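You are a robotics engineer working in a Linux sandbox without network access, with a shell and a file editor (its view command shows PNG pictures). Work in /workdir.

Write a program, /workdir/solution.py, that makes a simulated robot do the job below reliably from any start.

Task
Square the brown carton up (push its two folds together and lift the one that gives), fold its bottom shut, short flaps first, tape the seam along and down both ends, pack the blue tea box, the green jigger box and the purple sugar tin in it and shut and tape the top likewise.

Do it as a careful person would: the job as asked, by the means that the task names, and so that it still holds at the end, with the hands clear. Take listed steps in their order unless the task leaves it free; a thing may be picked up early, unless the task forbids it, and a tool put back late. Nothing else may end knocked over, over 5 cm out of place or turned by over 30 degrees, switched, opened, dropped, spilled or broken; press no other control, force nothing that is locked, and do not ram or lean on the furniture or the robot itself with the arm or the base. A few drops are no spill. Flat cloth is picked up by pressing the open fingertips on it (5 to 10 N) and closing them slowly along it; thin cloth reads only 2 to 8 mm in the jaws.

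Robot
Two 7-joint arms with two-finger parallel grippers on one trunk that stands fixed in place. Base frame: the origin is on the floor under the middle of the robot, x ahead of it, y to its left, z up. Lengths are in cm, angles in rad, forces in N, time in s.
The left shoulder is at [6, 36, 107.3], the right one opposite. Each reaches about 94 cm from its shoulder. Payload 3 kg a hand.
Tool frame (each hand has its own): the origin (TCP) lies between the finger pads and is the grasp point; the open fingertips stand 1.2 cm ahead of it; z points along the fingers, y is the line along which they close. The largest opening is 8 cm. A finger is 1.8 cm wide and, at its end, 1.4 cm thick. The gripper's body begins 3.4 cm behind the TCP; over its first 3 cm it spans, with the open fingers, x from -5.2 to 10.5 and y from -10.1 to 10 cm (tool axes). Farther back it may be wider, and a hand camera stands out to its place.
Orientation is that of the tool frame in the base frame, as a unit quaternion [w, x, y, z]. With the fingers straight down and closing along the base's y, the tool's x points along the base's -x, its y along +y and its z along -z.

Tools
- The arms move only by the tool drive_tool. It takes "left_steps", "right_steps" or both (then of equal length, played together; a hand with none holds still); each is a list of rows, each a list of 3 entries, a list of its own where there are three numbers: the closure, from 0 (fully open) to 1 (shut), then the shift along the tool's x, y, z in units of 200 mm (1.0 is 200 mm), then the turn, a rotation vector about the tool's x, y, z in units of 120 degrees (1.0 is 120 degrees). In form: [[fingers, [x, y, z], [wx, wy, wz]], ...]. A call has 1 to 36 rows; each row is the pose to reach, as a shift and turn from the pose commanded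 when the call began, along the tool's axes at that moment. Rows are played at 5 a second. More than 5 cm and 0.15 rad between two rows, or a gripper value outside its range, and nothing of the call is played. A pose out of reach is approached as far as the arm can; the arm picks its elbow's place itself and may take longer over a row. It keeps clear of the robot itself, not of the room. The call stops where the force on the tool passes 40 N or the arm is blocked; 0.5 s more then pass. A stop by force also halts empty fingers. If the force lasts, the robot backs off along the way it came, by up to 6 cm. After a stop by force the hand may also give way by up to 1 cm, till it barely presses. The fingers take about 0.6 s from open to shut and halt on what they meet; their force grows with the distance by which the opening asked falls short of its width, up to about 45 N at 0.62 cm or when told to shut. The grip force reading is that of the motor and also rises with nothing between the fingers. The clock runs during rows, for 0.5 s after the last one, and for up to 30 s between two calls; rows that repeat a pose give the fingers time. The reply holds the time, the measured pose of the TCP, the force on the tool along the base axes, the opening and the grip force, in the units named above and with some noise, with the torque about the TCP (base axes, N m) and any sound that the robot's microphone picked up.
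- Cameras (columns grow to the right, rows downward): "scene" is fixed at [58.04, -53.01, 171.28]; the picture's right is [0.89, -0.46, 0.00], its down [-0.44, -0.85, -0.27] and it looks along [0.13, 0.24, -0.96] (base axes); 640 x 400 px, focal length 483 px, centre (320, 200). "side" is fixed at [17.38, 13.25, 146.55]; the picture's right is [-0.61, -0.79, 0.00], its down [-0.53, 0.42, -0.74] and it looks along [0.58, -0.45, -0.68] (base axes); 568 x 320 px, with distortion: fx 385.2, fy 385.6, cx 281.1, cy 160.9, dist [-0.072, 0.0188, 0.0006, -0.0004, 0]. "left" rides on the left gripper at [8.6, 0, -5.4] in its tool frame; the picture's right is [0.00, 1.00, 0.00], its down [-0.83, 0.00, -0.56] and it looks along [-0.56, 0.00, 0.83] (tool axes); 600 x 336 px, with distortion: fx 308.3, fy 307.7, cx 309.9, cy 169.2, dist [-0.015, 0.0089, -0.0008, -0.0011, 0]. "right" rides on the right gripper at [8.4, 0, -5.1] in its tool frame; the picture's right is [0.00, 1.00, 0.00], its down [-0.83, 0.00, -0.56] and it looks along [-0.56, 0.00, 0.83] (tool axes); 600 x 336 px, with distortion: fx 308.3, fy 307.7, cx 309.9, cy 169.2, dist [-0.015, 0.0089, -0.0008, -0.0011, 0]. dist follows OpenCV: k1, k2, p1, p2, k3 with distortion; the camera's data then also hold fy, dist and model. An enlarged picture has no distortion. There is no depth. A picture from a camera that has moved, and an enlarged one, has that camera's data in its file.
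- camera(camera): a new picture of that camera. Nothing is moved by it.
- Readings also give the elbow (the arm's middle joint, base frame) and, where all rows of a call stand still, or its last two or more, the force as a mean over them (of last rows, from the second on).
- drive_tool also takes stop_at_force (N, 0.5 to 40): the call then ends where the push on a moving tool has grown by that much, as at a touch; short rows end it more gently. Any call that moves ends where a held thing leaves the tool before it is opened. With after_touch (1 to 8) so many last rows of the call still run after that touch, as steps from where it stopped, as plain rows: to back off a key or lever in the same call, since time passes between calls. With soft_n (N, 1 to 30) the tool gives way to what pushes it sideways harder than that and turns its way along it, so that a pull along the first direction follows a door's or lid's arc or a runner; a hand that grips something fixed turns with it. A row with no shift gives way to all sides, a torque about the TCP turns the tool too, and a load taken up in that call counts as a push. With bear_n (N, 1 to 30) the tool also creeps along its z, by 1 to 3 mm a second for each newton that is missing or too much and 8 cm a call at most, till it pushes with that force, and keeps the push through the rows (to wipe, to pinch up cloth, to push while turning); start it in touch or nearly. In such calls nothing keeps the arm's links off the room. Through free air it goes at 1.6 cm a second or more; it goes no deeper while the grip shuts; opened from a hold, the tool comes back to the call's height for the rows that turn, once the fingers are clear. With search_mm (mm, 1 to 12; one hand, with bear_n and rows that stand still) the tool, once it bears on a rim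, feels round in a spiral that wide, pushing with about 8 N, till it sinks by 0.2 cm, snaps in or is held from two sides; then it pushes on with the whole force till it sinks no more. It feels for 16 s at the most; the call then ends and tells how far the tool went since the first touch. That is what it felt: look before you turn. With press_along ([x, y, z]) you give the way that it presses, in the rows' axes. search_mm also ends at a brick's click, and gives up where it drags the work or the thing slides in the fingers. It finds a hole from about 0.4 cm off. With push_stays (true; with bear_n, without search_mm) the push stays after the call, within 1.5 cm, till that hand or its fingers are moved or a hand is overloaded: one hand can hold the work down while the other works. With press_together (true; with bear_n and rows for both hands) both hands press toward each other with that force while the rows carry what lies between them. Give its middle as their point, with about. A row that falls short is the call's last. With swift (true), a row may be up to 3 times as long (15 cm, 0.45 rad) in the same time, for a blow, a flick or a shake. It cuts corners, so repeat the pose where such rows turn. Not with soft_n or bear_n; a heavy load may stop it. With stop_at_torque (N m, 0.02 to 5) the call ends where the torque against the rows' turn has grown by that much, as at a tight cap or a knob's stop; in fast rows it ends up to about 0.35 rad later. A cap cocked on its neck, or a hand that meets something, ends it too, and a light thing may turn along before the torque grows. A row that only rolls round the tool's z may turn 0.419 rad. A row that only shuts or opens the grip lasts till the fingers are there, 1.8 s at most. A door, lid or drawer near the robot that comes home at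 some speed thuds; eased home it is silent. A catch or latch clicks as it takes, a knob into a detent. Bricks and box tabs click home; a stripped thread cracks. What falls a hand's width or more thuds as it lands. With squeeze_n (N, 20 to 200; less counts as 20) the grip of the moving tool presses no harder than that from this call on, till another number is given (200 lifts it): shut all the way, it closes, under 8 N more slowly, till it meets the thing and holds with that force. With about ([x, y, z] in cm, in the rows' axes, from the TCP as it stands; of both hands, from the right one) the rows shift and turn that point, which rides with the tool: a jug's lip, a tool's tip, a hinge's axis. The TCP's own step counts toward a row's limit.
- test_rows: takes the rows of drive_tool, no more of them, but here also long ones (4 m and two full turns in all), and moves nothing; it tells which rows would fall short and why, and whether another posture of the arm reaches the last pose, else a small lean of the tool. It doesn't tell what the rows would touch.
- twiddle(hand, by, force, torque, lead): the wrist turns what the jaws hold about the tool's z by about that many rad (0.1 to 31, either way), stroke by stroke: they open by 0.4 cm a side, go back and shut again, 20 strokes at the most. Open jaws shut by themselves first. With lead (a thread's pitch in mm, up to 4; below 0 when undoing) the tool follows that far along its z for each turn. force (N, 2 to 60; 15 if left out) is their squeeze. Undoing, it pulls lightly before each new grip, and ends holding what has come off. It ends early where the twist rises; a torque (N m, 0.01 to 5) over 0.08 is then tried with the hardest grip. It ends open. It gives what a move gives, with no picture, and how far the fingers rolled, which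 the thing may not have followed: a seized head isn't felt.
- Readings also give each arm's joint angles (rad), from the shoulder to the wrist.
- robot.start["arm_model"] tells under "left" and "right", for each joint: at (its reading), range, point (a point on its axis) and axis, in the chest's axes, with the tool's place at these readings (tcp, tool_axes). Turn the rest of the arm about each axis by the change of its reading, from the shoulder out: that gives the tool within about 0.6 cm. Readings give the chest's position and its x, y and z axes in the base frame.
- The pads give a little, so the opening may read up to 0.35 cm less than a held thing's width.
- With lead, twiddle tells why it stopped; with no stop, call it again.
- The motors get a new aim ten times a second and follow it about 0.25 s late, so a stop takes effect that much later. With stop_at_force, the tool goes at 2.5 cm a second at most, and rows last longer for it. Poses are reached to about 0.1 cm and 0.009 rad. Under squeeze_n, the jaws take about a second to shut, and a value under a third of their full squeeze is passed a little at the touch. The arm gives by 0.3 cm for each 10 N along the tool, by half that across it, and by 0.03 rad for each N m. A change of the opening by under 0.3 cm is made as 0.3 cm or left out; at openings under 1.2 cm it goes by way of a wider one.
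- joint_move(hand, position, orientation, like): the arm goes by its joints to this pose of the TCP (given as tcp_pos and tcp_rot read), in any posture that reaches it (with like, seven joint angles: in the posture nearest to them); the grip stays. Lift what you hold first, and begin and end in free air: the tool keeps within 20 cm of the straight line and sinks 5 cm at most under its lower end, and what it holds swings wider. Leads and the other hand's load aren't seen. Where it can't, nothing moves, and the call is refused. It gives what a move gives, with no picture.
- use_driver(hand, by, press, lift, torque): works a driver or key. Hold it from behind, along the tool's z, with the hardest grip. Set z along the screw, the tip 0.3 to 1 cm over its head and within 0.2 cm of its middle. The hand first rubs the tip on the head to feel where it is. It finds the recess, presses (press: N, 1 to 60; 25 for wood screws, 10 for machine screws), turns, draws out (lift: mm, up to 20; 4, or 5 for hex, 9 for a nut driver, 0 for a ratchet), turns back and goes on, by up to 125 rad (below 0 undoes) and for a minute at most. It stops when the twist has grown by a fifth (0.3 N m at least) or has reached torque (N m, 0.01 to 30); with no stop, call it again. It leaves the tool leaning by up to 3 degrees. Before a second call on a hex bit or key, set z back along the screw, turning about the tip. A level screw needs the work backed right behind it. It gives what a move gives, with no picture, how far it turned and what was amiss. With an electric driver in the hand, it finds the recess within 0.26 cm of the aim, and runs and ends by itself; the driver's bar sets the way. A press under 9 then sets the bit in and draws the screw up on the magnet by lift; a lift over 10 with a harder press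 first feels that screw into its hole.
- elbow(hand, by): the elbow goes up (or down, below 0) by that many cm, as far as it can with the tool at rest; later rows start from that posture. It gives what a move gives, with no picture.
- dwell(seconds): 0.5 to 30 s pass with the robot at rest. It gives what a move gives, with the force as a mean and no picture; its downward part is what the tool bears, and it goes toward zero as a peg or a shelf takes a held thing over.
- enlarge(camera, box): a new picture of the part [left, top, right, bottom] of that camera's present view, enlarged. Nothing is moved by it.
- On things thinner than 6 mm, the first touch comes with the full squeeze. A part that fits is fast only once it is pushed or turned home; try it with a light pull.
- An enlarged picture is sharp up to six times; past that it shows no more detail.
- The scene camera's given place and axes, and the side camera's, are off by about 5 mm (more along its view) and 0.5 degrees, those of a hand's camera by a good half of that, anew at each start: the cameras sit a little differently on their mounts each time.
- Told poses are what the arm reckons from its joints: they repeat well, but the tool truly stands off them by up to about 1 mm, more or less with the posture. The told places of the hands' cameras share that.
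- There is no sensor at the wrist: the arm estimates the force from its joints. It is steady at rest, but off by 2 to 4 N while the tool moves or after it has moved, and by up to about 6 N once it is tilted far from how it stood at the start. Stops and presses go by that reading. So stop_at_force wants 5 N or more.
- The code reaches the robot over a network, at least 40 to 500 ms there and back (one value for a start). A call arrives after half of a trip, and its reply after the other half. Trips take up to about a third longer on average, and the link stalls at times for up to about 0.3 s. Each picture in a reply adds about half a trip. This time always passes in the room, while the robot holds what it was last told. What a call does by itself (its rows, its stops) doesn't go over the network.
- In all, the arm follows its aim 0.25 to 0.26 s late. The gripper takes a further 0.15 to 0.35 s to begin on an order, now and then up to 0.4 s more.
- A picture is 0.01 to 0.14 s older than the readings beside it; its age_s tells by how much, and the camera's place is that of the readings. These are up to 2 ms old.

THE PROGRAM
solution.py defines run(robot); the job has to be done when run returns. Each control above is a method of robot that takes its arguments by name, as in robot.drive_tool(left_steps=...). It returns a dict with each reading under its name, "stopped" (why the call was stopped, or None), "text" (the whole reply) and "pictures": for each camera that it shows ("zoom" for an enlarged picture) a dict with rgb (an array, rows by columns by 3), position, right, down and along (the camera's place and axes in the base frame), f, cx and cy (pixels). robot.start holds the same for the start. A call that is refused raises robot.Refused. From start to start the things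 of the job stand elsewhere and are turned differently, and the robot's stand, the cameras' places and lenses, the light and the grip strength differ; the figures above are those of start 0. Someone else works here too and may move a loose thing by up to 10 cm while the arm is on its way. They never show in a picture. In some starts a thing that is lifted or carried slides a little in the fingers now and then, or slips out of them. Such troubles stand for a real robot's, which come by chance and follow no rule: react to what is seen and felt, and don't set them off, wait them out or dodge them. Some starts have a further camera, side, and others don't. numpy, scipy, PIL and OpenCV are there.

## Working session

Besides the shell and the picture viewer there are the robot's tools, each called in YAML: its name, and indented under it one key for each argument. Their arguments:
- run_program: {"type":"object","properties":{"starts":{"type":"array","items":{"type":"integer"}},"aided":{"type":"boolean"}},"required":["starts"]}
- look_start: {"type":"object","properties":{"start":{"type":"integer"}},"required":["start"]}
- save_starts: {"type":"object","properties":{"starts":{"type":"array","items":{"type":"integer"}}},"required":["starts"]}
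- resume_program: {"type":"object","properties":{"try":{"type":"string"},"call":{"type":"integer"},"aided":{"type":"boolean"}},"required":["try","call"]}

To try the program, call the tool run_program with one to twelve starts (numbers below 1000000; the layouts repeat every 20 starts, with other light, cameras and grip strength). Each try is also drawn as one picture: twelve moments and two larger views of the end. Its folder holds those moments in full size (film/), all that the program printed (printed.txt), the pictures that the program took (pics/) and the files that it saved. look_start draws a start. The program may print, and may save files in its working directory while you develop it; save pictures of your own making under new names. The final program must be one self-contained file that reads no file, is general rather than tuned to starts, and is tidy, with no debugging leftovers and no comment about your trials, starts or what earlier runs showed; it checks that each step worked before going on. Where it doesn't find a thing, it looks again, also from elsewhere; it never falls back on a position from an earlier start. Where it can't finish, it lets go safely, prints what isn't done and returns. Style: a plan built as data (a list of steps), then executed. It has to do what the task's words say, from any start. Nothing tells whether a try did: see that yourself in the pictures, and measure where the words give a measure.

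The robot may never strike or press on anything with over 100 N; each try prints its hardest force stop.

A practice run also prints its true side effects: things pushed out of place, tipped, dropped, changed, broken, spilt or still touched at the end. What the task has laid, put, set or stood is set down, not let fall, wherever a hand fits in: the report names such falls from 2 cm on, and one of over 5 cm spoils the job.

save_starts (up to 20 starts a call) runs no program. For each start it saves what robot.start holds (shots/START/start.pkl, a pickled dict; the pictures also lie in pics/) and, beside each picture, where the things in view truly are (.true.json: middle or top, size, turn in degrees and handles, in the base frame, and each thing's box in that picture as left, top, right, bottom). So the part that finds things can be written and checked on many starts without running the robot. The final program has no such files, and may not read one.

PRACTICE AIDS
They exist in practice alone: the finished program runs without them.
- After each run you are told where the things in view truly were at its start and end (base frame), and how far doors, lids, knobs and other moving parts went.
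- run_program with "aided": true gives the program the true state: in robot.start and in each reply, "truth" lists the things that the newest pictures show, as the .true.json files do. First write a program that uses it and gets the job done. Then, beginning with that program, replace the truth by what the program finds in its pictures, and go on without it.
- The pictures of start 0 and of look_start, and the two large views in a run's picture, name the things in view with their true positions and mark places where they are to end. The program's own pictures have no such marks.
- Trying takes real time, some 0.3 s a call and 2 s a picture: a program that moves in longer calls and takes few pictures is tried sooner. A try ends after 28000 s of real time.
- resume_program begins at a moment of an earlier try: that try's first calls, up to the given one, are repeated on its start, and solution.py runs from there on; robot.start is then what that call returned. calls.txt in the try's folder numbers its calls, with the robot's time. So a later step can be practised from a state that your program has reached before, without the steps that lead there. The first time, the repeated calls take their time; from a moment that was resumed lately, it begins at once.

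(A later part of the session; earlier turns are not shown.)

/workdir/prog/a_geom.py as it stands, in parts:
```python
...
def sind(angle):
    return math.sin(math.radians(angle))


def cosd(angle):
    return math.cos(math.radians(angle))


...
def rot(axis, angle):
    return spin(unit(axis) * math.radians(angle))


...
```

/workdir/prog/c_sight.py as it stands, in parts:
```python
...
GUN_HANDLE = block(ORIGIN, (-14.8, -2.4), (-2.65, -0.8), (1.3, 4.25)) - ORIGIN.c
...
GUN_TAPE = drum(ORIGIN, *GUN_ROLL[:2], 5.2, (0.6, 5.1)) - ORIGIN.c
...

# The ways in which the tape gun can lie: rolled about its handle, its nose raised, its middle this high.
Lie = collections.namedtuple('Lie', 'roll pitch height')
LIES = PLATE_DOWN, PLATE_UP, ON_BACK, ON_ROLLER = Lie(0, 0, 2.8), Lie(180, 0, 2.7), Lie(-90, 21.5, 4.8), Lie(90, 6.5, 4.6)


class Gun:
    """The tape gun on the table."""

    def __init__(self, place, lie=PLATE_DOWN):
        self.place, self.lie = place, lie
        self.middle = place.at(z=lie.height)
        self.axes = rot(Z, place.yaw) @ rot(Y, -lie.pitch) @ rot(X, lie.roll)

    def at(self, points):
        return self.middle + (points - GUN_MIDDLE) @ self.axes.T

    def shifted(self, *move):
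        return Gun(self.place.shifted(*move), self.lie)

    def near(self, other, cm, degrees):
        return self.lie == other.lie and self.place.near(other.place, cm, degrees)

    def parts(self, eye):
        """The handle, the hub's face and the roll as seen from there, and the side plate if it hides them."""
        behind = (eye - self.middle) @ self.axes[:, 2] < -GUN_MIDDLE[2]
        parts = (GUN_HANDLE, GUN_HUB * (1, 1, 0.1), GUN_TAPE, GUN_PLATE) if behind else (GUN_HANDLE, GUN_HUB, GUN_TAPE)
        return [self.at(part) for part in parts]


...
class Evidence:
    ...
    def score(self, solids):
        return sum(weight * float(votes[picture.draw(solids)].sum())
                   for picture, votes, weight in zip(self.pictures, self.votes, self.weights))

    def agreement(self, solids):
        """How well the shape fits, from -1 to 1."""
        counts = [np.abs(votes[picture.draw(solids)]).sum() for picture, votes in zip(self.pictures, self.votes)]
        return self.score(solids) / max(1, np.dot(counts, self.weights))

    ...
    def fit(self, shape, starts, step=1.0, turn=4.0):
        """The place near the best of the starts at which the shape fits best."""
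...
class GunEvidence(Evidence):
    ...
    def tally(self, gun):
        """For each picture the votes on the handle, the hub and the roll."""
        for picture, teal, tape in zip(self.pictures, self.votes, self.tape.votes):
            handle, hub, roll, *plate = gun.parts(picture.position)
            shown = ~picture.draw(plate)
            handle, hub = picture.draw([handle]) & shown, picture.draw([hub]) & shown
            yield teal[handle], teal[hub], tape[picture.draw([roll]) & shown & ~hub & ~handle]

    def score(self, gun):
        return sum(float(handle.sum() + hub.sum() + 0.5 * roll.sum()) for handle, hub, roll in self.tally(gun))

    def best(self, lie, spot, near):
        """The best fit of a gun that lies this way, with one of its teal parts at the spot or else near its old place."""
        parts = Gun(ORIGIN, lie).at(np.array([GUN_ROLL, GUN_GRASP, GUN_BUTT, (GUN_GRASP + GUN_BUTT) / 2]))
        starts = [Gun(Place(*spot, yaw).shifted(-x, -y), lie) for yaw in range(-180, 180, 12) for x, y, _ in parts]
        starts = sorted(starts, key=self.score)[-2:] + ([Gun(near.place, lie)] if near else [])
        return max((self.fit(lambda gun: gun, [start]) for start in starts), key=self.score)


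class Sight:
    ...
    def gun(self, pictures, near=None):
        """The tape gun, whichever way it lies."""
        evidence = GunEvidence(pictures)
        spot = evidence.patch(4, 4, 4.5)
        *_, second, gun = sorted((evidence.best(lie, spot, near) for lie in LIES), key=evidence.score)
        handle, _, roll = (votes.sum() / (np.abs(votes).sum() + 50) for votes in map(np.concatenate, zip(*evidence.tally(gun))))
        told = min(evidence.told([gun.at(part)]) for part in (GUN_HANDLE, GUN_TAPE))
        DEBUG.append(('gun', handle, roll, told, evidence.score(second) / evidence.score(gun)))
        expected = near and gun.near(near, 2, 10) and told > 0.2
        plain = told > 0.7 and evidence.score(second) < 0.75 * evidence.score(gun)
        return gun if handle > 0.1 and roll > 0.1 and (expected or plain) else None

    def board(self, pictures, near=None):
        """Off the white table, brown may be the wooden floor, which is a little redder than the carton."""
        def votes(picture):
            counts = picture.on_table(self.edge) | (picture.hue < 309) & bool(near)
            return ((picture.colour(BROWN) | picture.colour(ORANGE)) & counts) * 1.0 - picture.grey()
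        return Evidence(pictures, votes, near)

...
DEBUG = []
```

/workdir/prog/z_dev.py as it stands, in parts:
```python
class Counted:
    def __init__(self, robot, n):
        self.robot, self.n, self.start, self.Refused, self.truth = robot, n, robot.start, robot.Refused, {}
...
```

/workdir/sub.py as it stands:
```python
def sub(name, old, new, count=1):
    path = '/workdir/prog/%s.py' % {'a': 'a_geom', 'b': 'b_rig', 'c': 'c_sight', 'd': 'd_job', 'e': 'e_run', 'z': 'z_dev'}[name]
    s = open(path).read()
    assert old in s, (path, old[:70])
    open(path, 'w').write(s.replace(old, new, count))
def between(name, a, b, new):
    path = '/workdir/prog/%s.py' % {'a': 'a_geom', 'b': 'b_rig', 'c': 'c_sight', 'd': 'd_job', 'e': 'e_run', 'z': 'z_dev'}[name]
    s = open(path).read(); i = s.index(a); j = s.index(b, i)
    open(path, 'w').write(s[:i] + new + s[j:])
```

```bash
cd /workdir && sed -n 440,880p prog/d_job.py; cat prog/e_run.py
```

```text
    def fold_short_flaps(self, pose, sure, deepest):
        """Folds them far past square and holds them there, so that they spring back to about level.
        Beyond the sure angle a flap may meet what is packed, so each hand goes on only while it finds room."""
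        rig, angles = self.rig, dict.fromkeys(HANDS, sure)
        free = rig.forces()
        with rig.retracing():
            rig.both(pose, np.linspace(0, sure, 30))
            for _ in range((deepest - sure) // 4):
                angles = {h: a + 4 * (np.linalg.norm(rig.force(h) - free[h]) < 12) for h, a in angles.items()}
                rig.play({h: [pose(SIDE[h], a)] for h, a in angles.items()})
        rig.wait(15)
        rig.both(pose, range(sure, 30, -10))
        self.draw_back()
        self.confirm('a short flap has not stayed down', self.form._replace(short=SQUARE))

    def fold_bottom_short_flaps(self):
        def pose(side, angle, gap=0):
            radius = np.interp(angle, (0, 45, 90, 120, 159), (4.5, 3.8, 2.5, 2.7, 4.1))
            return self.flaps('short').under_finger(side, angle, radius, gap)
        self.come_down(lambda side: pose(side, 0, 2), 0)
        self.fold_short_flaps(pose, 141, 153)

    def turn_carton(self):
        """Turns the carton on the table by one of its long flaps, so that the tape gun can follow its seam."""
        rig, goal = self.rig, self.bench.taping

        def pose(share, lift):
            place = self.carton.toward(goal, share)
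            return place.at(0, -FLAPS['long'][0], self.top + 4.9 + lift), upright(place.yaw)

        def approach():
            rig.rest(['left'])
            rig.rise(['right'], self.top + 13)
            rig.travel({'right': pose(0, 8)}, 0.5)
            rig.go('right', *pose(0, 4.5))
        self.close_in_on_carton(approach)
        with rig.retracing():
            rig.go('right', *pose(0, 3.5))
            need(rig.go('right', *pose(0, 0), step=1.0, stop_at_force=9), 'the fingers met the flap\'s edge')
            rig.jaws('right', 1, 5, squeeze_n=20)
            need(0.1 < rig.width('right') < 0.8, 'the flap is not in the fingers')
            rig.play({'right': [pose(k, 0.1) for k in np.linspace(0, 1, 14)]})
        rig.jaws('right', 0.5, 4)
        rig.go('right', *pose(1, 8))
        self.carton = self.sight.search('carton', self.sight.carton, self.form, goal)
        need(self.carton.near(goal, 2.5, 7), 'the carton has not turned along')

    def come_down(self, pose, closure):
        """Brings both hands over the carton's flaps and then down to their first poses."""
        rig = self.rig

        def approach():
            rig.rise(HANDS, self.top + 11)
            rig.travel({h: rig.above(h, *pose(SIDE[h]), self.top + 11) for h in HANDS}, closure)
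        self.close_in_on_carton(approach)
        rig.play({h: [rig.above(h, *pose(SIDE[h]), self.top + 9.5), pose(SIDE[h])] for h in HANDS}, step=2.5)

    def draw_back(self):
        """Takes both hands up over the flaps and apart."""
        rig = self.rig
        rig.rise(HANDS, self.top + 11)
        rig.play({h: [(rig.aim[h][0] - SIDE[h] * 9 * Y,)] for h in HANDS})

    def fold_top_short_flaps(self):
        """Pushes them up by their ends, since a push from below would lift the carton, and then folds them in."""
        def at_end(side, angle, gap=0):
            return self.flaps('short').on_edge(side, angle, np.interp(angle, (-50, -10), (88, 75)), gap)

        def on_face(side, angle):
            return self.flaps('short').on_face(side, angle, np.interp(angle, (0, 45, 90, 130, 159), (4.6, 4, 3, 2.8, 3.2)), 72)
        self.come_down(lambda side: at_end(side, -70, 1.5), 0.7)
        self.rig.both(at_end, range(-70, -9, 5))
        self.fold_short_flaps(on_face, 124, 156)

    def on_long_flap(self, side, angle, gap=0):
        radius, slope = np.interp(angle, (0, 45, 90), (5.3, 4.5, 3.1)), np.interp(angle, (0, 60), (72, 50))
        return self.flaps('long').on_face(side, angle, radius, slope, gap)

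    def press_long_flaps(self, hands):
        rig, free = self.rig, self.rig.forces()
        for first in (0, 35, 70):
            rig.both(self.on_long_flap, range(first, min(first + 31, 96), 5), hands)
            need(all(np.linalg.norm(rig.force(h) - free[h]) < 25 for h in hands), 'a long flap is jammed')

    def leave_long_flaps(self, resting):
        self.rig.wait(10)
        self.rig.both(self.on_long_flap, range(90, 20, -10))
        self.draw_back()
        self.confirm('a long flap has not stayed folded', self.form._replace(long=(resting, resting)))

    def fold_bottom_long_flaps(self):
        self.come_down(lambda side: self.on_long_flap(side, 0, 2), 0.1)
        with self.rig.retracing():
            self.press_long_flaps(HANDS)
        self.leave_long_flaps(53)

    def fold_top_long_flaps(self):
        """The near short flap stands too high over the tin, so the left hand holds it down till the first long flap
        lies over it. While one hand folds, the other one bears on the carton, which would slide away."""
        rig = self.rig

        def on_near_end(lift):
            return Flaps(self.carton.shifted(-6.8), self.top, 'long').on_face(-1, 90, 2.0, 70, lift - 0.4)

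        def at_end(side, angle=-92, gap=3):
            return self.flaps('long').on_edge(side, angle, np.interp(angle, (-50, -20), (52, 75)), gap)

        def fold(hand):
            rig.both(at_end, [(angle, 0) for angle in range(-92, -9, 4)], [hand])
            self.press_long_flaps([hand])
        self.come_down(lambda side: at_end(side) if side > 0 else on_near_end(4), 0.55)
        free = rig.forces()
        with rig.retracing():
            rig.go('left', *on_near_end(-0.3), step=0.4)
            rig.bear(['left'], -Z, free, 15)
            fold('right')
            rig.bear(['right'], -Z, free, 14)
            rig.play({'left': [on_near_end(6), rig.above('left', *at_end(-1), self.top + 7), at_end(-1)]}, step=2.5)
            fold('left')
        self.leave_long_flaps(39)

    def carry(self, goal, form, roll, along=0.0):
        """Lifts the carton between the fingertips, rolls it by this angle on the way, and sets it down."""
        rig = self.rig
        first, last = (5.85 if top == TOP_UP else 11.0 for top in (self.top, form.top))

        def pose(side, gap, share=0, height=first, rolled=None):
            place = self.carton.toward(goal, share)
            return clasp(side, place.at(along, 0, height), -place.ey, HALF_WIDTH, gap, roll * (share - 1) if rolled is None else rolled)

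        def over(place, hand, height, slope):
            return place.at(along, -SIDE[hand] * 16, height), facing(SIDE[hand], -place.ey, slope, 1)

        def approach():
            rig.rise(HANDS, self.top + 13)
            rig.travel({h: over(self.carton, h, self.top + 13, 60) for h in HANDS}, 0.35)
            rig.both(pose, [(8, 0, self.top + 7 - a / 45, -a) for a in range(0, roll + 1, 30)] + [4])
        self.close_in_on_carton(approach)
        with rig.retracing():
            rig.both(pose, [1.2], step=1.0)
            self.grip_walls(pose, -self.carton.ey)
            rig.both(pose, [(-0.45, k, 15.5 if roll else last + 0.4) for k in np.linspace(0, 1, 25)] + [(-0.45, 1, last + 0.65)], step=2)
        rig.both(pose, [(-0.45, 1, last), (1, 1, last)], step=0.25)
        rig.both(pose, [(5, 1, last + 2.2)])
        rig.play({h: [over(goal, h, form.top + 13, 50)] for h in HANDS})
        self.confirm('the carton does not stand as it should', form, goal)

    def turn_over(self):
        self.carry(self.bench.packing, Standing(TOP_UP, UPRIGHT, UPRIGHT), 180)

    def move_carton(self, purpose):
        goal = getattr(self.bench, purpose)
        if not self.carton.near(goal, 2.5, 6):
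            self.carry(goal, self.form, 0, -4)

    def splay_flaps(self, pair, bend):
        """Bends two top flaps outward till they stay out, so that a hand can come down to the rim."""
        rig = self.rig

        def pose(side, angle, gap=0):
            slope = np.interp(angle, (0, 90), (84, 88) if pair == 'short' and side > 0 else (72, 85))
            radius = np.interp(angle, (0, 60, 90, 140), (5, 4.4, 3.5, 3))
            return self.flaps(pair).on_face(side, -angle, radius, slope, gap, face=-1)
        self.come_down(lambda side: pose(side, 0, 0.8), 0.7 if pair == 'short' else 0.5)
        with rig.retracing():
            rig.both(pose, range(0, bend + 1, 5))
        rig.wait(10)
        rig.both(pose, range(bend - 10, 25, -10))
        self.draw_back()
        self.confirm('a %s flap has not stayed out' % pair, self.form._replace(**{pair: (-0.58 * bend,) * 2}))

    def packed(self, name):
        return self.sight.inside(self.sight.look(), name, self.carton) > 7

    def pack(self, name, along):
        """Sets a thing into the carton, this far along the seam from its middle."""
        rig = self.rig
        rig.rest(['right'])
        if not self.packed(name):
            self.items[name] = self.sight.search(name, self.sight.item, name, self.items[name])
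            if not self.choose(packing_grasps(name), self.items[name]):
                self.set_down(self.free_spot(self.take(name, moving_grasps)))
            self.lower_in(self.take(name, packing_grasps), along)
            need(self.packed(name), 'the %s is not in the carton' % name)
        del self.items[name]

    def lower_in(self, grasp, along):
        rig = self.rig

        def pose(height):
            yaw = self.carton.yaw + (180 if grasp.name == TIN else 90)
            return self.carton.at(along, 0, self.top + height) - heading(yaw) * 0.6 * grasp.back, upright(yaw)

        def approach():
            rig.rise(['left'], self.top + 11)
            rig.travel({'left': pose(11)})
            self.check_hold()
        self.close_in_on_carton(approach)
        with rig.retracing():
            rig.go('left', *pose(6))
            rig.go('left', *pose(-3.65), step=0.5, stop_at_force=10)
            need(rig.pose('left')[0][2] < TABLE + self.top - 1, 'the %s does not go into the carton' % grasp.name)
        width = rig.width('left')
        rig.jaws('left', 1 - (width + 0.15) / 8, 5)
        rig.jaws('left', 1 - (width + 0.9) / 8)
        self.held = None
        rig.rise(['left'], self.top + 9)

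    # ---- the tape

    def gun_pose(self, point, where, axes):
        """The right hand's pose that brings a point of the gun to this place, with the gun's axes so."""
        return where + axes @ (GUN_GRASP - point), axes * (-1, 1, -1) @ rot(Y, self.gun_tilt)

    def gun_grasp(self, gun):
        """From above, leaning a little where the reach demands it, be it there or at the gun's own place."""
        for self.gun_tilt in (0, -4, -8, -12):
            poses = [self.gun_pose(GUN_MIDDLE, g.middle, g.axes) for g in (gun, self.gun_home)]
            if all(self.rig.arm['right'].spare(*pose) > 1 for pose in poses):
                break
        return poses[0]

    def roller(self, x, z, lean):
        """The right hand's pose with the roller at x along the seam and z over the shut flaps, the handle leaning ahead."""
        carton = self.carton
        axes = rot(carton.ey, -lean) @ np.column_stack([-Z, carton.ex, -carton.ey])
        return self.gun_pose(GUN_ROLLER, carton.at(x, 0, self.top + z), axes)

    def gun_way(self, gun):
        """The way of the held gun from the table to upright. Its nose stays down till the handle is steep:
        lifted level, it would twist in the fingers."""
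        start, end = gun.place.shifted(*GUN_NOSE[:2]), Place(max(66, self.bench.edge + 4), -54, -75)
        stations = [(start.toward(end, k), 68 * max(0, k - 0.25) / 0.75, 0.15) for k in np.linspace(0, 1, 21)]
        stations += [(end.shifted(turn=-10), 80, 5), (Place(end.c[0], -42, -110), 90, 21)]
        return [self.gun_pose(GUN_NOSE, nose.at(z=height), rot(Z, nose.yaw) @ rot(Y, pitch)) for nose, pitch, height in stations]

    def holds_gun(self):
        return self.held is None and self.rig.closure['right'] == 1 and self.rig.width('right') > 1.5

    def check_gun(self):
        need(self.holds_gun(), 'the tape gun is not in the fingers')

    def close_in_on_gun(self, pose, closure):
        """Brings the right hand over the pose that goes with the gun's place, and gives that pose."""
        lie = self.gun.lie

        def approach(gun):
            need(gun.lie == lie, 'the tape gun has turned over')
            self.hover('right', *pose(gun), closure, 6, 22)
        self.gun = self.close_in(approach, self.gun, 1.2, 7, 'tape gun', self.sight.gun)
        return pose(self.gun)

    def grip_handle(self, pose, squeeze):
        rig = self.rig
        p, R = self.close_in_on_gun(pose, 0.3)
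        with rig.retracing():
            rig.go('right', p + Z * 4.5, R)
            need(rig.go('right', p, step=1.0, stop_at_force=9), 'the fingers met the tape gun on the way down')
            rig.jaws('right', 1, 6, squeeze_n=squeeze)
            need(abs(rig.width('right') - HANDLE_WIDTH) < 0.5, 'the handle is not between the fingers')

    def topple_gun(self):
        """Pushes a gun that stands on edge over onto its side plate."""
        def beside_roll(gun):
            p = gun.at(GUN_ROLL) + gun.axes[:, 2] * 6.5 - gun.place.ex * 1.5 + Z * (3 + TIP)
            return self.rig.within_reach('right', p, upright(195 + np.clip(wrap(gun.place.yaw - 15), -128, 155)))
        p, _ = self.close_in_on_gun(beside_roll, 1)
        over = -self.gun.axes[:, 2]
        need(self.rig.go('right', p, step=1.0, stop_at_force=9), 'the fingers met the tape gun on the way down')
        self.rig.play({'right': [(p + over * 2.5,), (p + over * 6 + Z,), (p + over * 10 + Z,)]}, step=0.7)

    def pull_gun(self):
        """Draws a gun that lies too far off nearer, under the fingertips."""
        rig = self.rig
        p, _ = self.close_in_on_gun(lambda gun: rig.within_reach('right', gun.at(GUN_ROLL) + Z * (2.8 + TIP), upright(180)), 0.7)
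        rig.go('right', p + Z * 1.5)
        free = rig.forces()
        rig.go('right', p, step=0.25)
        rig.bear(['right'], -Z, free, 10)
        rig.go('right', vec(max(64, self.bench.edge + 5), -48, rig.aim['right'][0][2]), step=1.0)

    def swing_gun(self):
        """Lifts the gun by the end of its handle, where it swivels in a light grip, and lays it on its side plate."""
        rig, goal = self.rig, Gun(Place(max(72, self.bench.edge + 10), -56, -60))
        turn, flip = 180 * (cosd(self.gun.place.yaw - 200) < 0), self.gun.lie == PLATE_UP
        self.grip_handle(lambda gun: by_butt(gun, turn), 20)
        rig.play({'right': [by_butt(self.gun, turn, pitch) for pitch in range(5, 71, 5)]}, step=2)
        rig.shift('right', Z * 5)
        turn += 180 * flip
        rig.travel({'right': by_butt(goal, turn, 70, 5)})
        rig.go('right', *by_butt(goal, turn, 70, 5, 52 * flip))
        free = rig.forces()
        for pitches in np.array_split(np.arange(70, -1, -2), 6):
            rig.play({'right': [by_butt(goal, turn, a, 0, flip * np.interp(a, (15, 60), (0, 52))) for a in pitches]}, step=1.0)
            need(rig.push('right', -Z, free) < 20, 'the tape gun does not swivel')
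        rig.jaws('right', 0.3)

    def find_gun(self):
        """Looks for the gun, and sees to it that it lies on its side plate with the handle to hand."""
        rig, sight = self.rig, self.sight
        for _ in range(6):
            rig.rise(['right'], 30)
            rig.travel({'right': (sight.GUN_LOOKOUT, upright(180))}, 0.2)
            gun = self.gun = sight.search('tape gun', sight.gun, self.gun)
            self.gun_home = self.gun_home or gun
            handy = gun.lie == PLATE_DOWN and -105 < wrap(gun.place.yaw) < 60
            if gun.lie in (ON_BACK, ON_ROLLER):
                self.topple_gun()
            elif rig.arm['right'].spare(*(self.gun_grasp(gun) if handy else by_butt(gun))) < 0.5:
                self.pull_gun()
            elif not handy:
                self.swing_gun()
            else:
                return
        raise Trouble('the tape gun does not come to lie on its side plate')

    def take_gun(self):
        if not self.holds_gun():
            self.find_gun()
            self.grip_handle(self.gun_grasp, 200)
            self.rig.play({'right': self.gun_way(self.gun)}, step=2.5)
            self.check_gun()

    def lay_gun_down(self):
        rig, way = self.rig, self.gun_way(self.gun_home)[::-1]
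        rig.play({'right': way[:2]}, step=2.5)
        rig.play({'right': way[2:4]}, step=0.7)
        rig.play({'right': way[4:]}, step=2.0)
        rig.jaws('right', 0.3)
        rig.rest()

    def put_gun_back(self):
        """Sees that the gun lies in its place, and puts it there if it does not."""
        for _ in range(3):
            self.gun = self.sight.search('tape gun', self.sight.gun, self.gun_home)
            if self.gun.near(self.gun_home, 3.5, 20):
                return
            self.take_gun()
            self.lay_gun_down()
        raise Trouble('the tape gun is not in its place')

    def hold_down(self, x, y, R):
        """Presses the long flaps shut with the left hand, which also keeps the carton from sliding."""
        rig = self.rig
        rig.rise(['left'], self.top + 10)
        rig.travel({'left': (self.carton.at(x, y, self.top + 10), R)}, 0.2)
        rig.go('left', self.carton.at(x, y, self.top + 8))
        free = rig.forces()
        rig.play({'left': [(self.carton.at(x, y, self.top + 4),), (self.carton.at(x, y, self.top + 1.7), R, 0.5)]}, step=0.7)
        rig.go('left', self.carton.at(x, y, self.top + 0.7), step=0.2)
        rig.bear(['left'], -Z, free, 16)

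    def roll(self, stations, step=0.5):
        self.rig.play({'right': [self.roller(*station) for station in stations]}, step=step)
        self.check_gun()

    def lay_tape(self):
        """Runs the tape up the far end, along the seam and down the near end, and cuts it.
        The arm gives, so the roller is aimed a little into the walls."""
        rig = self.rig

        def near_end():
            return rot(self.carton.ey, -12) @ upright(self.carton.yaw + 180)

        def approach():
            rig.rise(['left'], self.top + 10)
            rig.travel({'left': (self.carton.at(-7, 0, self.top + 10), near_end())}, 0.2)
        self.close_in_on_carton(approach)
        carton = self.carton
        self.hold_down(-7, 0, near_end())
        self.roll([(16, 1, 5), (13.5, -4.3, 5)], 3)
        rig.sounds.clear()
        self.roll([(9.8, -4.3, 5), (9.8, -4.3, 5), (9.9, -0.6, 5), (10.8, 0.5, 5), (10.5, 1.6, 5), (9.7, 2.6, 5), (8.3, 2.6, 5)])
        free = rig.forces()
        self.roll([(8.3, 1.3, 5)], 0.25)
        z = 1.3 - rig.bear(['right'], -Z, free, 9, give=0.045, limit=1.5)['right']
        self.roll([(6, z, 5)])
        need(rig.heard('rip'), 'the tape did not take on the carton')
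        rig.shift('left', Z * 5)
        rig.shift('left', Z * 3 + carton.ey * 20)
        self.roll([(0, z - 0.1, 25), (-8, z - 0.3, 45)], 0.6)
        self.hold_down(-1.5, 5, rot(carton.ex, -25) @ upright(carton.yaw - 90))
        self.roll([(-10, z, 50), (-12.2, z, 55), (-12.2, z - 2, 55), (-9.4, z - 2.4, 55), (-9.4, z - 6.2, 55)], 0.4)
        self.roll([(-13, z - 6.2, 55), (-21, z - 6.2, 35)], 0.6)
        need(rig.heard('snap'), 'the tape is not cut')
        self.form = self.form._replace(long=SHUT)
        rig.shift('left', Z * 6)
        rig.shift('left', Z * 5 + carton.ey * 20)
        self.roll([(-18, 0, 20), (-14, 6, 5)], 4)

    def tape_seam(self):
        sight = self.sight
        if self.form.long != SHUT or not sight.taped(sight.look(), self.carton, self.top):
            self.take_gun()
            self.lay_tape()
            self.lay_gun_down()
        self.carton = sight.search('carton', sight.carton, self.form, self.carton)
        sight.search('tape on the seam', sight.taped, self.carton, self.top)

    def clear_hands(self):
        self.rig.rest()

    def let_go(self):
        """Puts down what is held and takes the hands away."""
        rig = self.rig
        if self.held:
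            self.set_down(self.free_spot(self.held))
        if self.holds_gun():
            rig.rise(['left'], self.top + 10)
            rig.rest(['left'])
            rig.shift('right', Z * 2 + unit((rig.aim['right'][0] - self.carton.c) * (1, 1, 0)) * 2)
            rig.rise(['right'], self.top + 26)
            self.lay_gun_down()
        rig.rest()


PLAN = [
    ('find the carton and the things', Job.survey),
    ('set the things aside', Job.make_room),
    ('square the carton up', Job.square_up),
    ('stand the carton bottom up', Job.stand_up),
    ('fold the bottom\'s short flaps', Job.fold_bottom_short_flaps),
    ('turn the bottom\'s seam ahead', Job.turn_carton),
    ('fold the bottom\'s long flaps', Job.fold_bottom_long_flaps),
    ('tape the bottom', Job.tape_seam),
    ('put the tape gun back', Job.put_gun_back),
    ('bring the carton within easy reach', Job.move_carton, 'packing'),
    ('turn the carton over', Job.turn_over),
    ('bend the top\'s long flaps out', Job.splay_flaps, 'long', 135),
    ('bend the top\'s short flaps out', Job.splay_flaps, 'short', 110),
    ('pack the blue tea box', Job.pack, BLUE, 0.6),
    ('pack the green jigger box', Job.pack, GREEN, 0),
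    ('pack the purple sugar tin', Job.pack, TIN, -5.75),
    ('fold the top\'s short flaps', Job.fold_top_short_flaps),
    ('fold the top\'s long flaps', Job.fold_top_long_flaps),
    ('move the carton well onto the table', Job.move_carton, 'taping'),
    ('tape the top', Job.tape_seam),
    ('put the tape gun back again', Job.put_gun_back),
    ('clear the hands', Job.clear_hands),
]


def attempt(job, words, action, *arguments):
    """Tries a step a few times, letting go and standing back after each failure."""
    for _ in range(3):
        try:
            action(job, *arguments)
            return True
        except job.failures as trouble:
            print('%s: %s' % (words, trouble))
        try:
            job.let_go()
        except job.failures as trouble:
            print('letting go: %s' % trouble)
    return False


def run(robot):
    job = Job(robot)
    for number, step in enumerate(PLAN):
        if not attempt(job, *step):
            print('Not done: %s.' % '; '.join(words for words, *_ in PLAN[number:]))
            return
    print('The carton is packed and taped shut.')
```

```bash
cd /workdir && cat prog/z_dev.py; cat build; cat gl.py; cat sub.py; sed -n 1,200p dry.py
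```

```text
class Counted:
    def __init__(self, robot, n):
        self.robot, self.n, self.start, self.Refused, self.truth = robot, n, robot.start, robot.Refused, {}
    def __getattr__(self, name):
        def call(**kw):
            self.n += 1
            r = getattr(self.robot, name)(**kw)
            if name == 'camera':
                if kw['camera'] == 'scene': self.truth = {}
                self.truth.update({t['name']: t for t in r.get('truth') or []})
            if name in ('drive_tool', 'joint_move'):
                with open('log.txt', 'a') as f:
                    import sys, json
                    fr, where = sys._getframe(1), []
                    while fr: where.append(fr.f_code.co_name); fr = fr.f_back
                    f.write(json.dumps({'n': self.n, 'where': [w for w in where[::-1] if w not in ('run', '<module>', 'play', 'attempt', 'traced', 'go', 'both') and w[0] != '_' and w != 'run_path'], 'hands': [h for h in HANDS if h + '_steps' in kw or kw.get('hand') == h], 'heard': r.get('heard'), 'stopped': r['stopped'], 'clock': r.get('clock'),
                                        **{k: v for k, v in r.items() if k.startswith(HANDS)}}) + '\n')
            return r
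        return call


def view_pose(target, az, el, dist):
    R = upright(az + 180, el - 56)
    return target - (heading(az) * cosd(el) - Z * sind(el)) * dist - R @ vec(8.5, 0, -5.2), R


def inspect(job):
    rig, c = job.rig, job.carton
    rig.rest()
    for h, t, az, el, d in (('left', c.at(-9.85, 0, job.top - 4), c.yaw - 15, 33, 25), ('right', c.at(9.85, 0, job.top - 4), c.yaw + 125, 48, 25)):
        try:
            p, R = view_pose(t, az, el, d)
            rig.travel({h: rig.above(h, p, R, job.top + 12)}, 0); rig.go(h, p, R)
            rig.robot.enlarge(camera=h, box=[160, 60, 460, 280])
            rig.rest()
        except Trouble as e: print('inspect', e)
    print('carton', *np.round(c.c[:2], 2), round(c.yaw, 1))


def drops(job, robot, count):
    rig = job.rig; rng = np.random.default_rng(int(abs(job.carton.c[0]) * 1000))
    for i in range(count):
        try:
            job.take_gun(); way = job.gun_way(job.gun); kind = rng.choice(['down', 'down', 'far', 'back']); k = rng.uniform(0, 1)
            mix = lambda a, b, k: (a[0] + (b[0] - a[0]) * k, a[1] @ spin(rotvec_of(a[1].T @ b[1]) * k))
            a, b = {'down': (way[-1], way[-2]), 'far': (way[-1], job.roller(16, 1, 5)), 'back': (job.roller(-14, 6, 5), way[-1])}[kind]
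            if kind == 'far': k *= 0.6
            if kind == 'back': rig.play({'right': [a]}); k = 0.4 + 0.6 * k
            rig.play({'right': [mix(a, b, max(0, k - .15)), (*mix(a, b, k), 0.3), (*mix(a, b, min(1, k + .15)), 0.3)]}, step=2.5)
            note('DROP', kind, round(k, 2), 'call', robot.n); rig.rest()
        except Trouble as e: note('  drop trouble', repr(e))
        def traced(job):
            try: job.put_gun_back()
            except Exception as e:
                import traceback; note('  TROUBLE', robot.n, repr(e), [f.name for f in traceback.extract_tb(e.__traceback__)][1:]); raise
        if not attempt(job, 'recover', traced): print('drop', i, 'not recovered'); return
    print('all drops recovered')


def note(*a):
    with open('sight.txt', 'a') as f: print(*a, file=f)


def spy(robot, name):
    plain = getattr(Sight, name)
    def finder(self, pictures, *a):
        import time
        DEBUG.clear(); t0 = time.process_time(); p = plain(self, pictures, *a); T = robot.truth; t = None
        near = a[-1] if a and isinstance(a[-1], Place) else None
        if name == 'carton' and a[0] == FLAT: return p
        key = a[0] if name == 'item' else 'teal tape gun' if name == 'gun' else 'brown carton'
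        found, lie = p, ''
        if name == 'gun':
            near = a[-1] and a[-1].place
            if p: p, lie = p.place, p.lie.roll
        if name in ('item', 'gun', 'flat', 'carton') and key in T:
            t = Place(*T[key]['centre'][:2], T[key]['yaw'])
            if name == 'carton' and isinstance(a[0], Standing): t = t.shifted(0, 6.67 if T[key]['centre'][2] > 83 else -6.67)
        err = lambda q: '%+.1f %+.1f %+.0f' % (*(q.c - t.c)[:2], wrap(q.yaw - t.yaw, 180))
        dbg = ' '.join('%.2f' % v for d in DEBUG for x in d[1:] for v in np.ravel(x))
        flaps = ' '.join('%s=%.0f' % (''.join(w[0] for w in n[13:].split()), v['now']) for n, v in sorted(T.items()) if 'now' in v) if name == 'carton' else ''
        note('  #%d' % robot.n, name, a[0][:5] if name in ('item', 'inside') else lie, p if name in ('item', 'gun', 'flat', 'carton', 'table_edge') else '', '[%s]' % dbg,
             ('err ' + err(p)) if t and p else ('true %s' % t) if t else '', ('reck ' + err(near)) if t and near else '', flaps, '%.1fs' % (time.process_time() - t0))
        return found
    setattr(Sight, name, finder)


def run(robot):
    import json, traceback
    robot = Counted(robot, STATE['call'] if STATE else 0)
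    for name in ('item', 'gun', 'flat', 'carton', 'prefers', 'inside', 'taped', 'table_edge'): spy(robot, name)
    job = Job(robot)
    P = lambda p: p and [*p.c[:2], p.yaw]
    Q = lambda p: p and Place(*p)
    if STATE:
        job.items = {n: Q(p) for n, p in STATE['items'].items()}
        job.carton, job.gun, job.gun_home = Q(STATE['carton']), STATE['gun'] and Gun(Q(STATE['gun'])), STATE['home'] and Gun(Q(STATE['home']))
        job.gun_tilt = STATE.get('tilt', 0)
        job.form = eval(STATE['form'])
        if STATE['aim']: job.rig.closure = STATE['closure']; job.rig.aim = {h: (np.array(p), np.array(R)) for h, (p, R) in STATE['aim'].items()}
        job.bench = Bench(STATE['edge']); job.sight.edge = STATE['edge']
        job.sight.white = {k: v and np.array(v) for k, v in STATE['white'].items()}
    for k, (words, action, *args) in enumerate(PLAN):
        if k < FIRST: continue
        with open('states.txt', 'a') as f:
            f.write(json.dumps({'step': k, 'call': robot.n, 'items': {n: P(p) for n, p in job.items.items()}, 'carton': P(job.carton), 'gun': P(job.gun and job.gun.place), 'home': P(job.gun_home and job.gun_home.place), 'form': repr(job.form), 'tilt': job.gun_tilt, 'edge': job.sight.edge,
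                                'white': {c: v if v is None else np.array(v, float).tolist() for c, v in job.sight.white.items()}, 'closure': job.rig.closure, 'aim': {h: [p.tolist(), R.tolist()] for h, (p, R) in job.rig.aim.items()}}) + '\n')
        if k > LAST: break
        note('%d %s (call %d, t=%.0f)' % (k, words, robot.n, job.rig.reply.get('clock', 0)))
        def traced(job, *args):
            try: action(job, *args)
            except Exception as e:
                tb = [f.name for f in traceback.extract_tb(e.__traceback__)][1:]
                print('step', k, 'call', robot.n, tb[-4:]); note('  TROUBLE', robot.n, repr(e), tb)
                if not RETRY: raise SystemError(repr(e))
                raise
        try:
            if not attempt(job, words, traced, *args): print('GAVE UP at', k); break
        except Exception as e:
            print('FAILED', k, traceback.format_exc()[-500:] if RETRY else e); break
    else:
        print('ALL DONE t=%.0f' % job.rig.reply['clock'])
    if DROPS: drops(job, robot, DROPS)
    if INSPECT and isinstance(job.form, Standing): inspect(job)
#!/usr/bin/env python3
"""build [final] [last=N] [from=RUN:STEP] [inspect] [noretry]"""
import sys, json, glob, re
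a = sys.argv[1:]; opt = dict(x.split('=') for x in a if '=' in x)
R = lambda n: open('/workdir/prog/%s.py' % n).read()
s = R('a_geom') + R('b_rig') + R('c_sight') + R('d_job') + R('e_run')
if 'final' in a:
    s = re.sub(r'\n *DEBUG\.append.*', '', s).replace('\n\nDEBUG = []\n', '')
else:
    state, first = None, 0
    if 'from' in opt:
        run, first = opt['from'].split(':'); first = int(first)
        d = glob.glob('/workdir/runs/%s*' % run)[0]
        state = [j for j in map(json.loads, open(d + '/states.txt')) if j['step'] == first][0]
        if 'call' in opt: state.update(call=int(opt['call']), aim=None, home=[j for j in map(json.loads, open(d + '/states.txt'))][-1]['home'] or eval(opt.get('home', 'None')))
        print('resume', d, 'call', state['call'])
    s += '\nINSPECT, RETRY, DROPS = %r, %r, %d' % ('inspect' in a, 'noretry' not in a, int(opt.get('drops', 0)))
    s += '\nSTATE = %r\nFIRST, LAST = %d, %d\n' % (state, first, int(opt.get('last', 99))) + R('z_dev')
open('/workdir/solution.py', 'w').write(s)
"""gl.py [pic] RUN:CALL... | RUN (all gun looks)"""
from rp import *
import time
ims, jobs = [], []
for a in sys.argv[1:]:
    if a == 'pic': continue
    if ':' in a: jobs.append(a)
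    else: jobs += ['%s:%s' % (a, l.split()[0][1:]) for l in open('runs/%s/sight.txt' % a) if re.match(r'  #\d+ gun', l)]
last = None
for a in jobs:
    run, call = a.split(':'); r, S = replay(run, int(call)); t = time.time()
    near = last[1] if last and last[0] == run else None
    f = S.gun(S.pictures, near); last = (run, f or near)
    d = [x for x in DEBUG if x[0] == 'gun'][-1]
    l = [l for l in open(r.d + '/sight.txt') if l.startswith('  #%s gun' % call)]; m = l and (re.search(r'true \(.*?\)', l[0]) or re.search(r'\(.*?\)', l[0]))
    print(a[9:], f and (f.lie.roll, f.place), np.round(d[1:], 2), m and m.group())
    if 'pic' in sys.argv and f:
        for cam, P in list(zip(S.white, S.pictures)):
            if cam in ('scene', 'right'):
                im = np.ascontiguousarray(r.pics[cam]['rgb'][..., ::-1]); outline(im, P, f.parts(P.position), (0, 0, 255)); ims.append(im)
if ims: mont(ims, 'v/m.png', 4, 480, [''] * len(ims))
def sub(name, old, new, count=1):
    path = '/workdir/prog/%s.py' % {'a': 'a_geom', 'b': 'b_rig', 'c': 'c_sight', 'd': 'd_job', 'e': 'e_run', 'z': 'z_dev'}[name]
    s = open(path).read()
    assert old in s, (path, old[:70])
    open(path, 'w').write(s.replace(old, new, count))
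def between(name, a, b, new):
    path = '/workdir/prog/%s.py' % {'a': 'a_geom', 'b': 'b_rig', 'c': 'c_sight', 'd': 'd_job', 'e': 'e_run', 'z': 'z_dev'}[name]
    s = open(path).read(); i = s.index(a); j = s.index(b, i)
    open(path, 'w').write(s[:i] + new + s[j:])
"""kinematic dry run: python3 dry.py starts..."""
import sys, pickle, copy, time
import lay
G = {}
for n in ('a_geom', 'b_rig', 'c_sight', 'd_job'): exec(compile(open('/workdir/prog/%s.py' % n).read(), n, 'exec'), G)
globals().update({k: v for k, v in G.items() if not k.startswith('__')})
SOFT = ('fingers', 'press on', 'between', 'tape', 'does not go')
def soft_need(c, msg):
    if not c and not any(w in msg for w in SOFT): raise Trouble(msg)
G['need'] = soft_need
BOXES = [((-3.2, 3.2), (-10, 10), (-9.5, -3.4)), ((6.7, 10.5), (-2.1, 2.1), (-7.5, -3.4)), ((-6.5, -3.2), (-2.1, 2.1), (-9, -4.5)), ((-4.5, 4.5), (-4.5, 4.5), (-25, -9.5))]
PTS = np.array([(x, y, z) for bx, by, bz in BOXES for x in np.linspace(*bx, 3) for y in np.linspace(*by, 5) for z in np.linspace(*bz, 4)])
def boxdist(P):
    return min(np.linalg.norm(np.maximum(np.abs(P - np.mean(b, 1)) - np.diff(b, axis=1)[:, 0] / 2, 0), axis=1).min() for b in BOXES)
class Fake:
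    class Refused(Exception): pass
    def __init__(s, k):
        s.start = pickle.load(open('/workdir/shots/%d/start.pkl' % k, 'rb')); s.r = dict(s.start); s.r['stopped'] = None
        chest = np.array(s.start['chest position']); s.arm = {h: Arm(s.start['arm_model'][h], chest) for h in HANDS}
        s.q = {h: np.array(s.start[h + '_joint angles']) for h in HANDS}; s.cmd = {}
        for h in HANDS:
            w, x, y, z = s.start[h + '_tcp_rot']; s.cmd[h] = (np.array(s.start[h + '_tcp_pos']), Rotation.from_quat([x, y, z, w]).as_matrix())
        s.reset(); s.calls = s.rows = 0
    def reset(s): s.worst = (0,); s.gap = (99,); s.wr = (99,); s.low = (99,); s.margin = (9,); s.spare = (99,)
    def dwell(s, seconds): return s.r
    def elbow(s, hand, by):
        A = s.arm[hand]; q = s.q[hand]; p, R = s.cmd[hand]; z0 = A.forward(q)[2][3][2]; s.calls += 1
        for _ in range(80):
            now, _, P, ax = A.forward(q); n = np.linalg.svd(np.vstack([np.cross(ax, now - P).T / 30, ax.T]))[2][-1]
            c = [A.solve(p, R, q + d * .04 * n, .03) for d in (1, -1)]; c = [(A.forward(k)[2][3][2] * np.sign(by), k) for k, m in c if m < .1]
            if not c: break
            z, k = max(c, key=lambda a: a[0])
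            if z < P[3][2] * np.sign(by) + .005 or abs(P[3][2] - z0) > abs(by): break
            q = k
        s.q[hand] = q; s.r[hand + '_joint angles'] = q.tolist(); s.r[hand + '_elbow'] = A.forward(q)[2][3].tolist(); return s.r
    def drive_tool(s, **kw):
        s.calls += 1; base = dict(s.cmd); hs = [h for h in HANDS if h + '_steps' in kw]
        line = [f.f_lineno for f in frames() if f.f_code.co_filename == 'd_job'][0]
        for i in range(len(kw[hs[0] + '_steps'])):
            s.rows += 1
            for h in hs:
                g, d, w = kw[h + '_steps'][i]; p0, R0 = base[h]
                p, R = p0 + R0 @ np.array(d) * 20, R0 @ spin(np.array(w) * math.radians(120)); s.cmd[h] = (p, R); A = s.arm[h]
                s.q[h], m = A.solve(p, R, s.q[h], .03)
                if opt.get('rows') == str(i_step[0]): print('       ', h, np.round(p, 1), np.round(s.q[h], 2), round(m, 1), line)
                s.worst = max(s.worst, (round(float(m), 2), h, line, np.round(s.q[h], 2).tolist())); s.spare = min(s.spare, (round(float(A.spare(p, R)), 1), h, line))
                mg = np.minimum(s.q[h] - A.low, A.high - s.q[h]); s.margin = min(s.margin, (round(float(mg.min()), 2), h, 'q%d' % (mg.argmin() + 1), line))
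                s.low = min(s.low, (round(float((p + PTS @ R.T)[:, 2].min()) - 74, 1), h, line))
                x, y, z, w = Rotation.from_matrix(R).as_quat()
                s.r.update({h + '_tcp_pos': p.tolist(), h + '_tcp_rot': [w, x, y, z], h + '_joint angles': s.q[h].tolist(), h + '_width': 8 * (1 - g), h + '_elbow': A.forward(s.q[h])[2][3].tolist()})
            (pl, Rl), (pr, Rr) = s.cmd['left'], s.cmd['right']
            s.wr = min(s.wr, (round(float(np.linalg.norm(pl - 21 * Rl[:, 2] - pr + 21 * Rr[:, 2])), 1), line))
            if np.linalg.norm(pl - pr) < 45: s.gap = min(s.gap, (round(float(boxdist((pl + PTS @ Rl.T - pr) @ Rr)), 1), line))
        return s.r
def frames():
    f = sys._getframe()
    while f: yield f; f = f.f_back
class FakeSight(Sight):
    def look(s, *a): return []
    def item(s, P, name, near=None):
        if near: return near
        t = T[name]; return Place(*t['centre'][:2], 0 if name == TIN else t['yaw'])
    def gun(s, P, near=None): return NOW[0] or near or Gun(Place(*GUNS[k % 20], 10))
    def flat(s, P, near=None): return near or Place(*T['brown carton']['centre'][:2], T['brown carton']['yaw'])
    def table_edge(s, P): return float(opt.get('edge', EDGE.get(k, 52)))
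    def carton(s, P, form, near): return near
    def prefers(s, *a): return 1
    def taped(s, *a): return 1
    def inside(s, P, name, c): s.asked = getattr(s, 'asked', []) + [name]; return 99 * (s.asked.count(name) > 1)
GUNS = [(75,-70),(75,-65),(80,-70),(75,-60),(75,-65),(75,-60),(80,-60),(75,-65),(75,-65),(75,-70),(75,-65),(75,-60),(75,-60),(80,-60),(75,-70),(85,-60),(80,-60),(75,-60),(75,-60),(75,-60)]
EDGE = {15: 62.5, 2: 58, 6: 57.5, 13: 57.5, 16: 57}
G['Sight'] = FakeSight; Job.check_hold = lambda s: None; Job.holds_gun = lambda s: s.rig.closure['right'] == 1 and s.held is None
Job.squeeze = lambda s, free: 33 if s.rig.aim['right'][0][2] < 76 else 0
Rig.bear = lambda s, hands, *a, **k: dict.fromkeys(hands, 0.)
take0, set0 = Job.take, Job.set_down
def take(s, name, *a, **k):
    g = take0(s, name, *a, **k); 't' in sys.argv and print('     take', name, s.items[name], g.hand, 'turn', g.turn, 'skew', g.skew, 'pitch', g.pitch, 'roll', g.roll, 'back', g.back, end=' '); return g
def set_down(s, place): 't' in sys.argv and print('->', place); set0(s, place)
Job.take, Job.set_down = take, set_down
i_step = [0]; NOW = [None]
opt = dict(a.split('=') for a in sys.argv[1:] if '=' in a)
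if 'top' in opt:
    init0 = Bench.__init__
    def init(s, edge):
        init0(s, edge); v = [float(a) for a in opt['top'].split(',')]; s.packing = Place(s.packing.c[0], v[1] if len(v) > 1 else s.packing.c[1], v[0])
    Bench.__init__ = init
if 'gun' in sys.argv:
    k = 0; n = bad = 0
    t0, s0 = Job.topple_gun, Job.swing_gun
    def topple(s): t0(s); g = s.gun; NOW[0] = Gun(Place(*(g.middle - g.axes[:, 2] * 7)[:2], g.place.yaw))
    def swing(s): s0(s); NOW[0] = Gun(Place(max(72, s.bench.edge + 12), -56, -60))
    Job.topple_gun, Job.swing_gun = topple, swing
    for lie, (x, y), yaw in itertools.product(LIES[:3], ((64, -40), (72, -52), (64, -64), (78, -40)), range(-170, 180, 40)):
        r = Fake(0); job = Job(r); job.bench = Bench(52); job.clear_hands(); r.reset(); NOW[0] = Gun(Place(x, y, yaw), lie); n += 1
        try: job.take_gun(); e = ''
        except Trouble as t: import traceback; e = '%s %s' % (t, [f.name for f in traceback.extract_tb(t.__traceback__)][3:6])
        if e or r.worst[0] > .3: bad += 1; print(lie.roll, x, y, yaw, e, r.worst if r.worst[0] > .3 else '')
    print(bad, 'of', n)
for k in [int(a) for a in sys.argv[1:] if a.isdigit()]:
    T = lay.truth(k); r = Fake(k); job = Job(r); print('START', k)
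    for i, (words, action, *args) in enumerate(PLAN[:int(opt.get('last', 99)) + 1]):
        r.reset(); t = time.time(); i_step[0] = i
        if i == 2 and 'skip' in opt: pass
        try: action(job, *args)
        except Trouble as e: print('  TROUBLE', i, words, e); break
        F = lambda t: ' '.join(str(v)[:5] if isinstance(v, str) else str(v) for v in t)
        out = [('miss', r.worst, r.worst[0] > .15), ('gap', r.gap, r.gap[0] < .8), ('wrists', r.wr, r.wr[0] < 21.5), ('low', r.low, r.low[0] < .7 and i != 2), ('margin', r.margin, r.margin[0] < .1), ('spare', r.spare, r.spare[0] < .3)]
        out = ['%s %s' % (n, F(t)) for n, t, bad in out if bad or 'v' in sys.argv]
        if out: print('  %d %s:' % (i, words[:16]), ' | '.join(out))
        if r.worst[0] > 2: break
    print('  calls', r.calls, 'rows', r.rows)
```

```bash
cd /workdir && cp -r prog prog_ctx10 && python3 - <<'EOF'
from sub import *
between('c', "# The ways in which the tape gun can lie", "class Gun:", '''# The ways in which the tape gun can lie: rolled about its handle, its nose raised, its middle this high.
# On its back it rests on the round of its roll, at any pitch.
PLATE_DOWN, PLATE_UP, ON_BACK, ON_ROLLER = 0, 180, -90, 90
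LIES = [(PLATE_DOWN, 0, 2.8), (PLATE_UP, 0, 2.7), (ON_ROLLER, 6.5, 4.6)]
LIES += [(ON_BACK, pitch, 5.35 - 3.75 * sind(pitch) + 0.9 * cosd(pitch)) for pitch in (21.5, 0, -17, -33, -48.5)]


''')
between('c', "    def __init__(self, place, lie=PLATE_DOWN):", "    def at(self, points):", '''    def __init__(self, place, lie=LIES[0]):
        self.place, self.lie = place, lie
        self.side, self.pitch, height = lie
        self.middle = place.at(z=height)
        self.axes = rot(Z, place.yaw) @ rot(Y, -self.pitch) @ rot(X, self.side)

''')
sub('c', "return self.lie == other.lie and self.place.near", "return self.side == other.side and self.place.near")
between('c', "    def best(self, lie, spot, near):", "        \"\"\"The best fit of a gun", '''    def agreement(self, gun):
        counts = sum(np.abs(handle).sum() + np.abs(hub).sum() + 0.5 * np.abs(roll).sum() for handle, hub, roll in self.tally(gun))
        return self.score(gun) / (counts + 100)

    def best(self, lie, spot, near):
''')
between('c', "        *_, second, gun = sorted(", "    def board(self", '''        fits = sorted((evidence.best(lie, spot, near) for lie in LIES), key=evidence.score)
        gun = fits[-1]
        rival = [fit for fit in fits if fit.side != gun.side][-1]
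        told = min(evidence.told([gun.at(part)]) for part in (GUN_HANDLE, GUN_TAPE))
        DEBUG.append(('gun', evidence.agreement(gun), told, evidence.score(rival) / (abs(evidence.score(gun)) + 1), gun.side, gun.pitch))
        expected = near and gun.near(near, 2, 10) and told > 0.2
        plain = told > 0.7 and evidence.score(rival) < 0.75 * evidence.score(gun)
        return gun if evidence.agreement(gun) > 0.3 and (expected or plain) else None

''')
sub('z', "p, lie = p.place, p.lie.roll", "p, lie = p.place, p.side")
EOF
sed -i 's/f.lie.roll, f.place/f.side, f.place/' gl.py
(for s in 17 18 19 22; do python3 gl.py 072_start$s > /tmp/gl_$s.txt 2>&1 & done; wait); nproc; cat /tmp/gl_1[789].txt /tmp/gl_22.txt | cut -c1-130
```

```text
Still running in the background as job /tmp/bash_jobs.1000/924d55826b2a (pid 11133).
```

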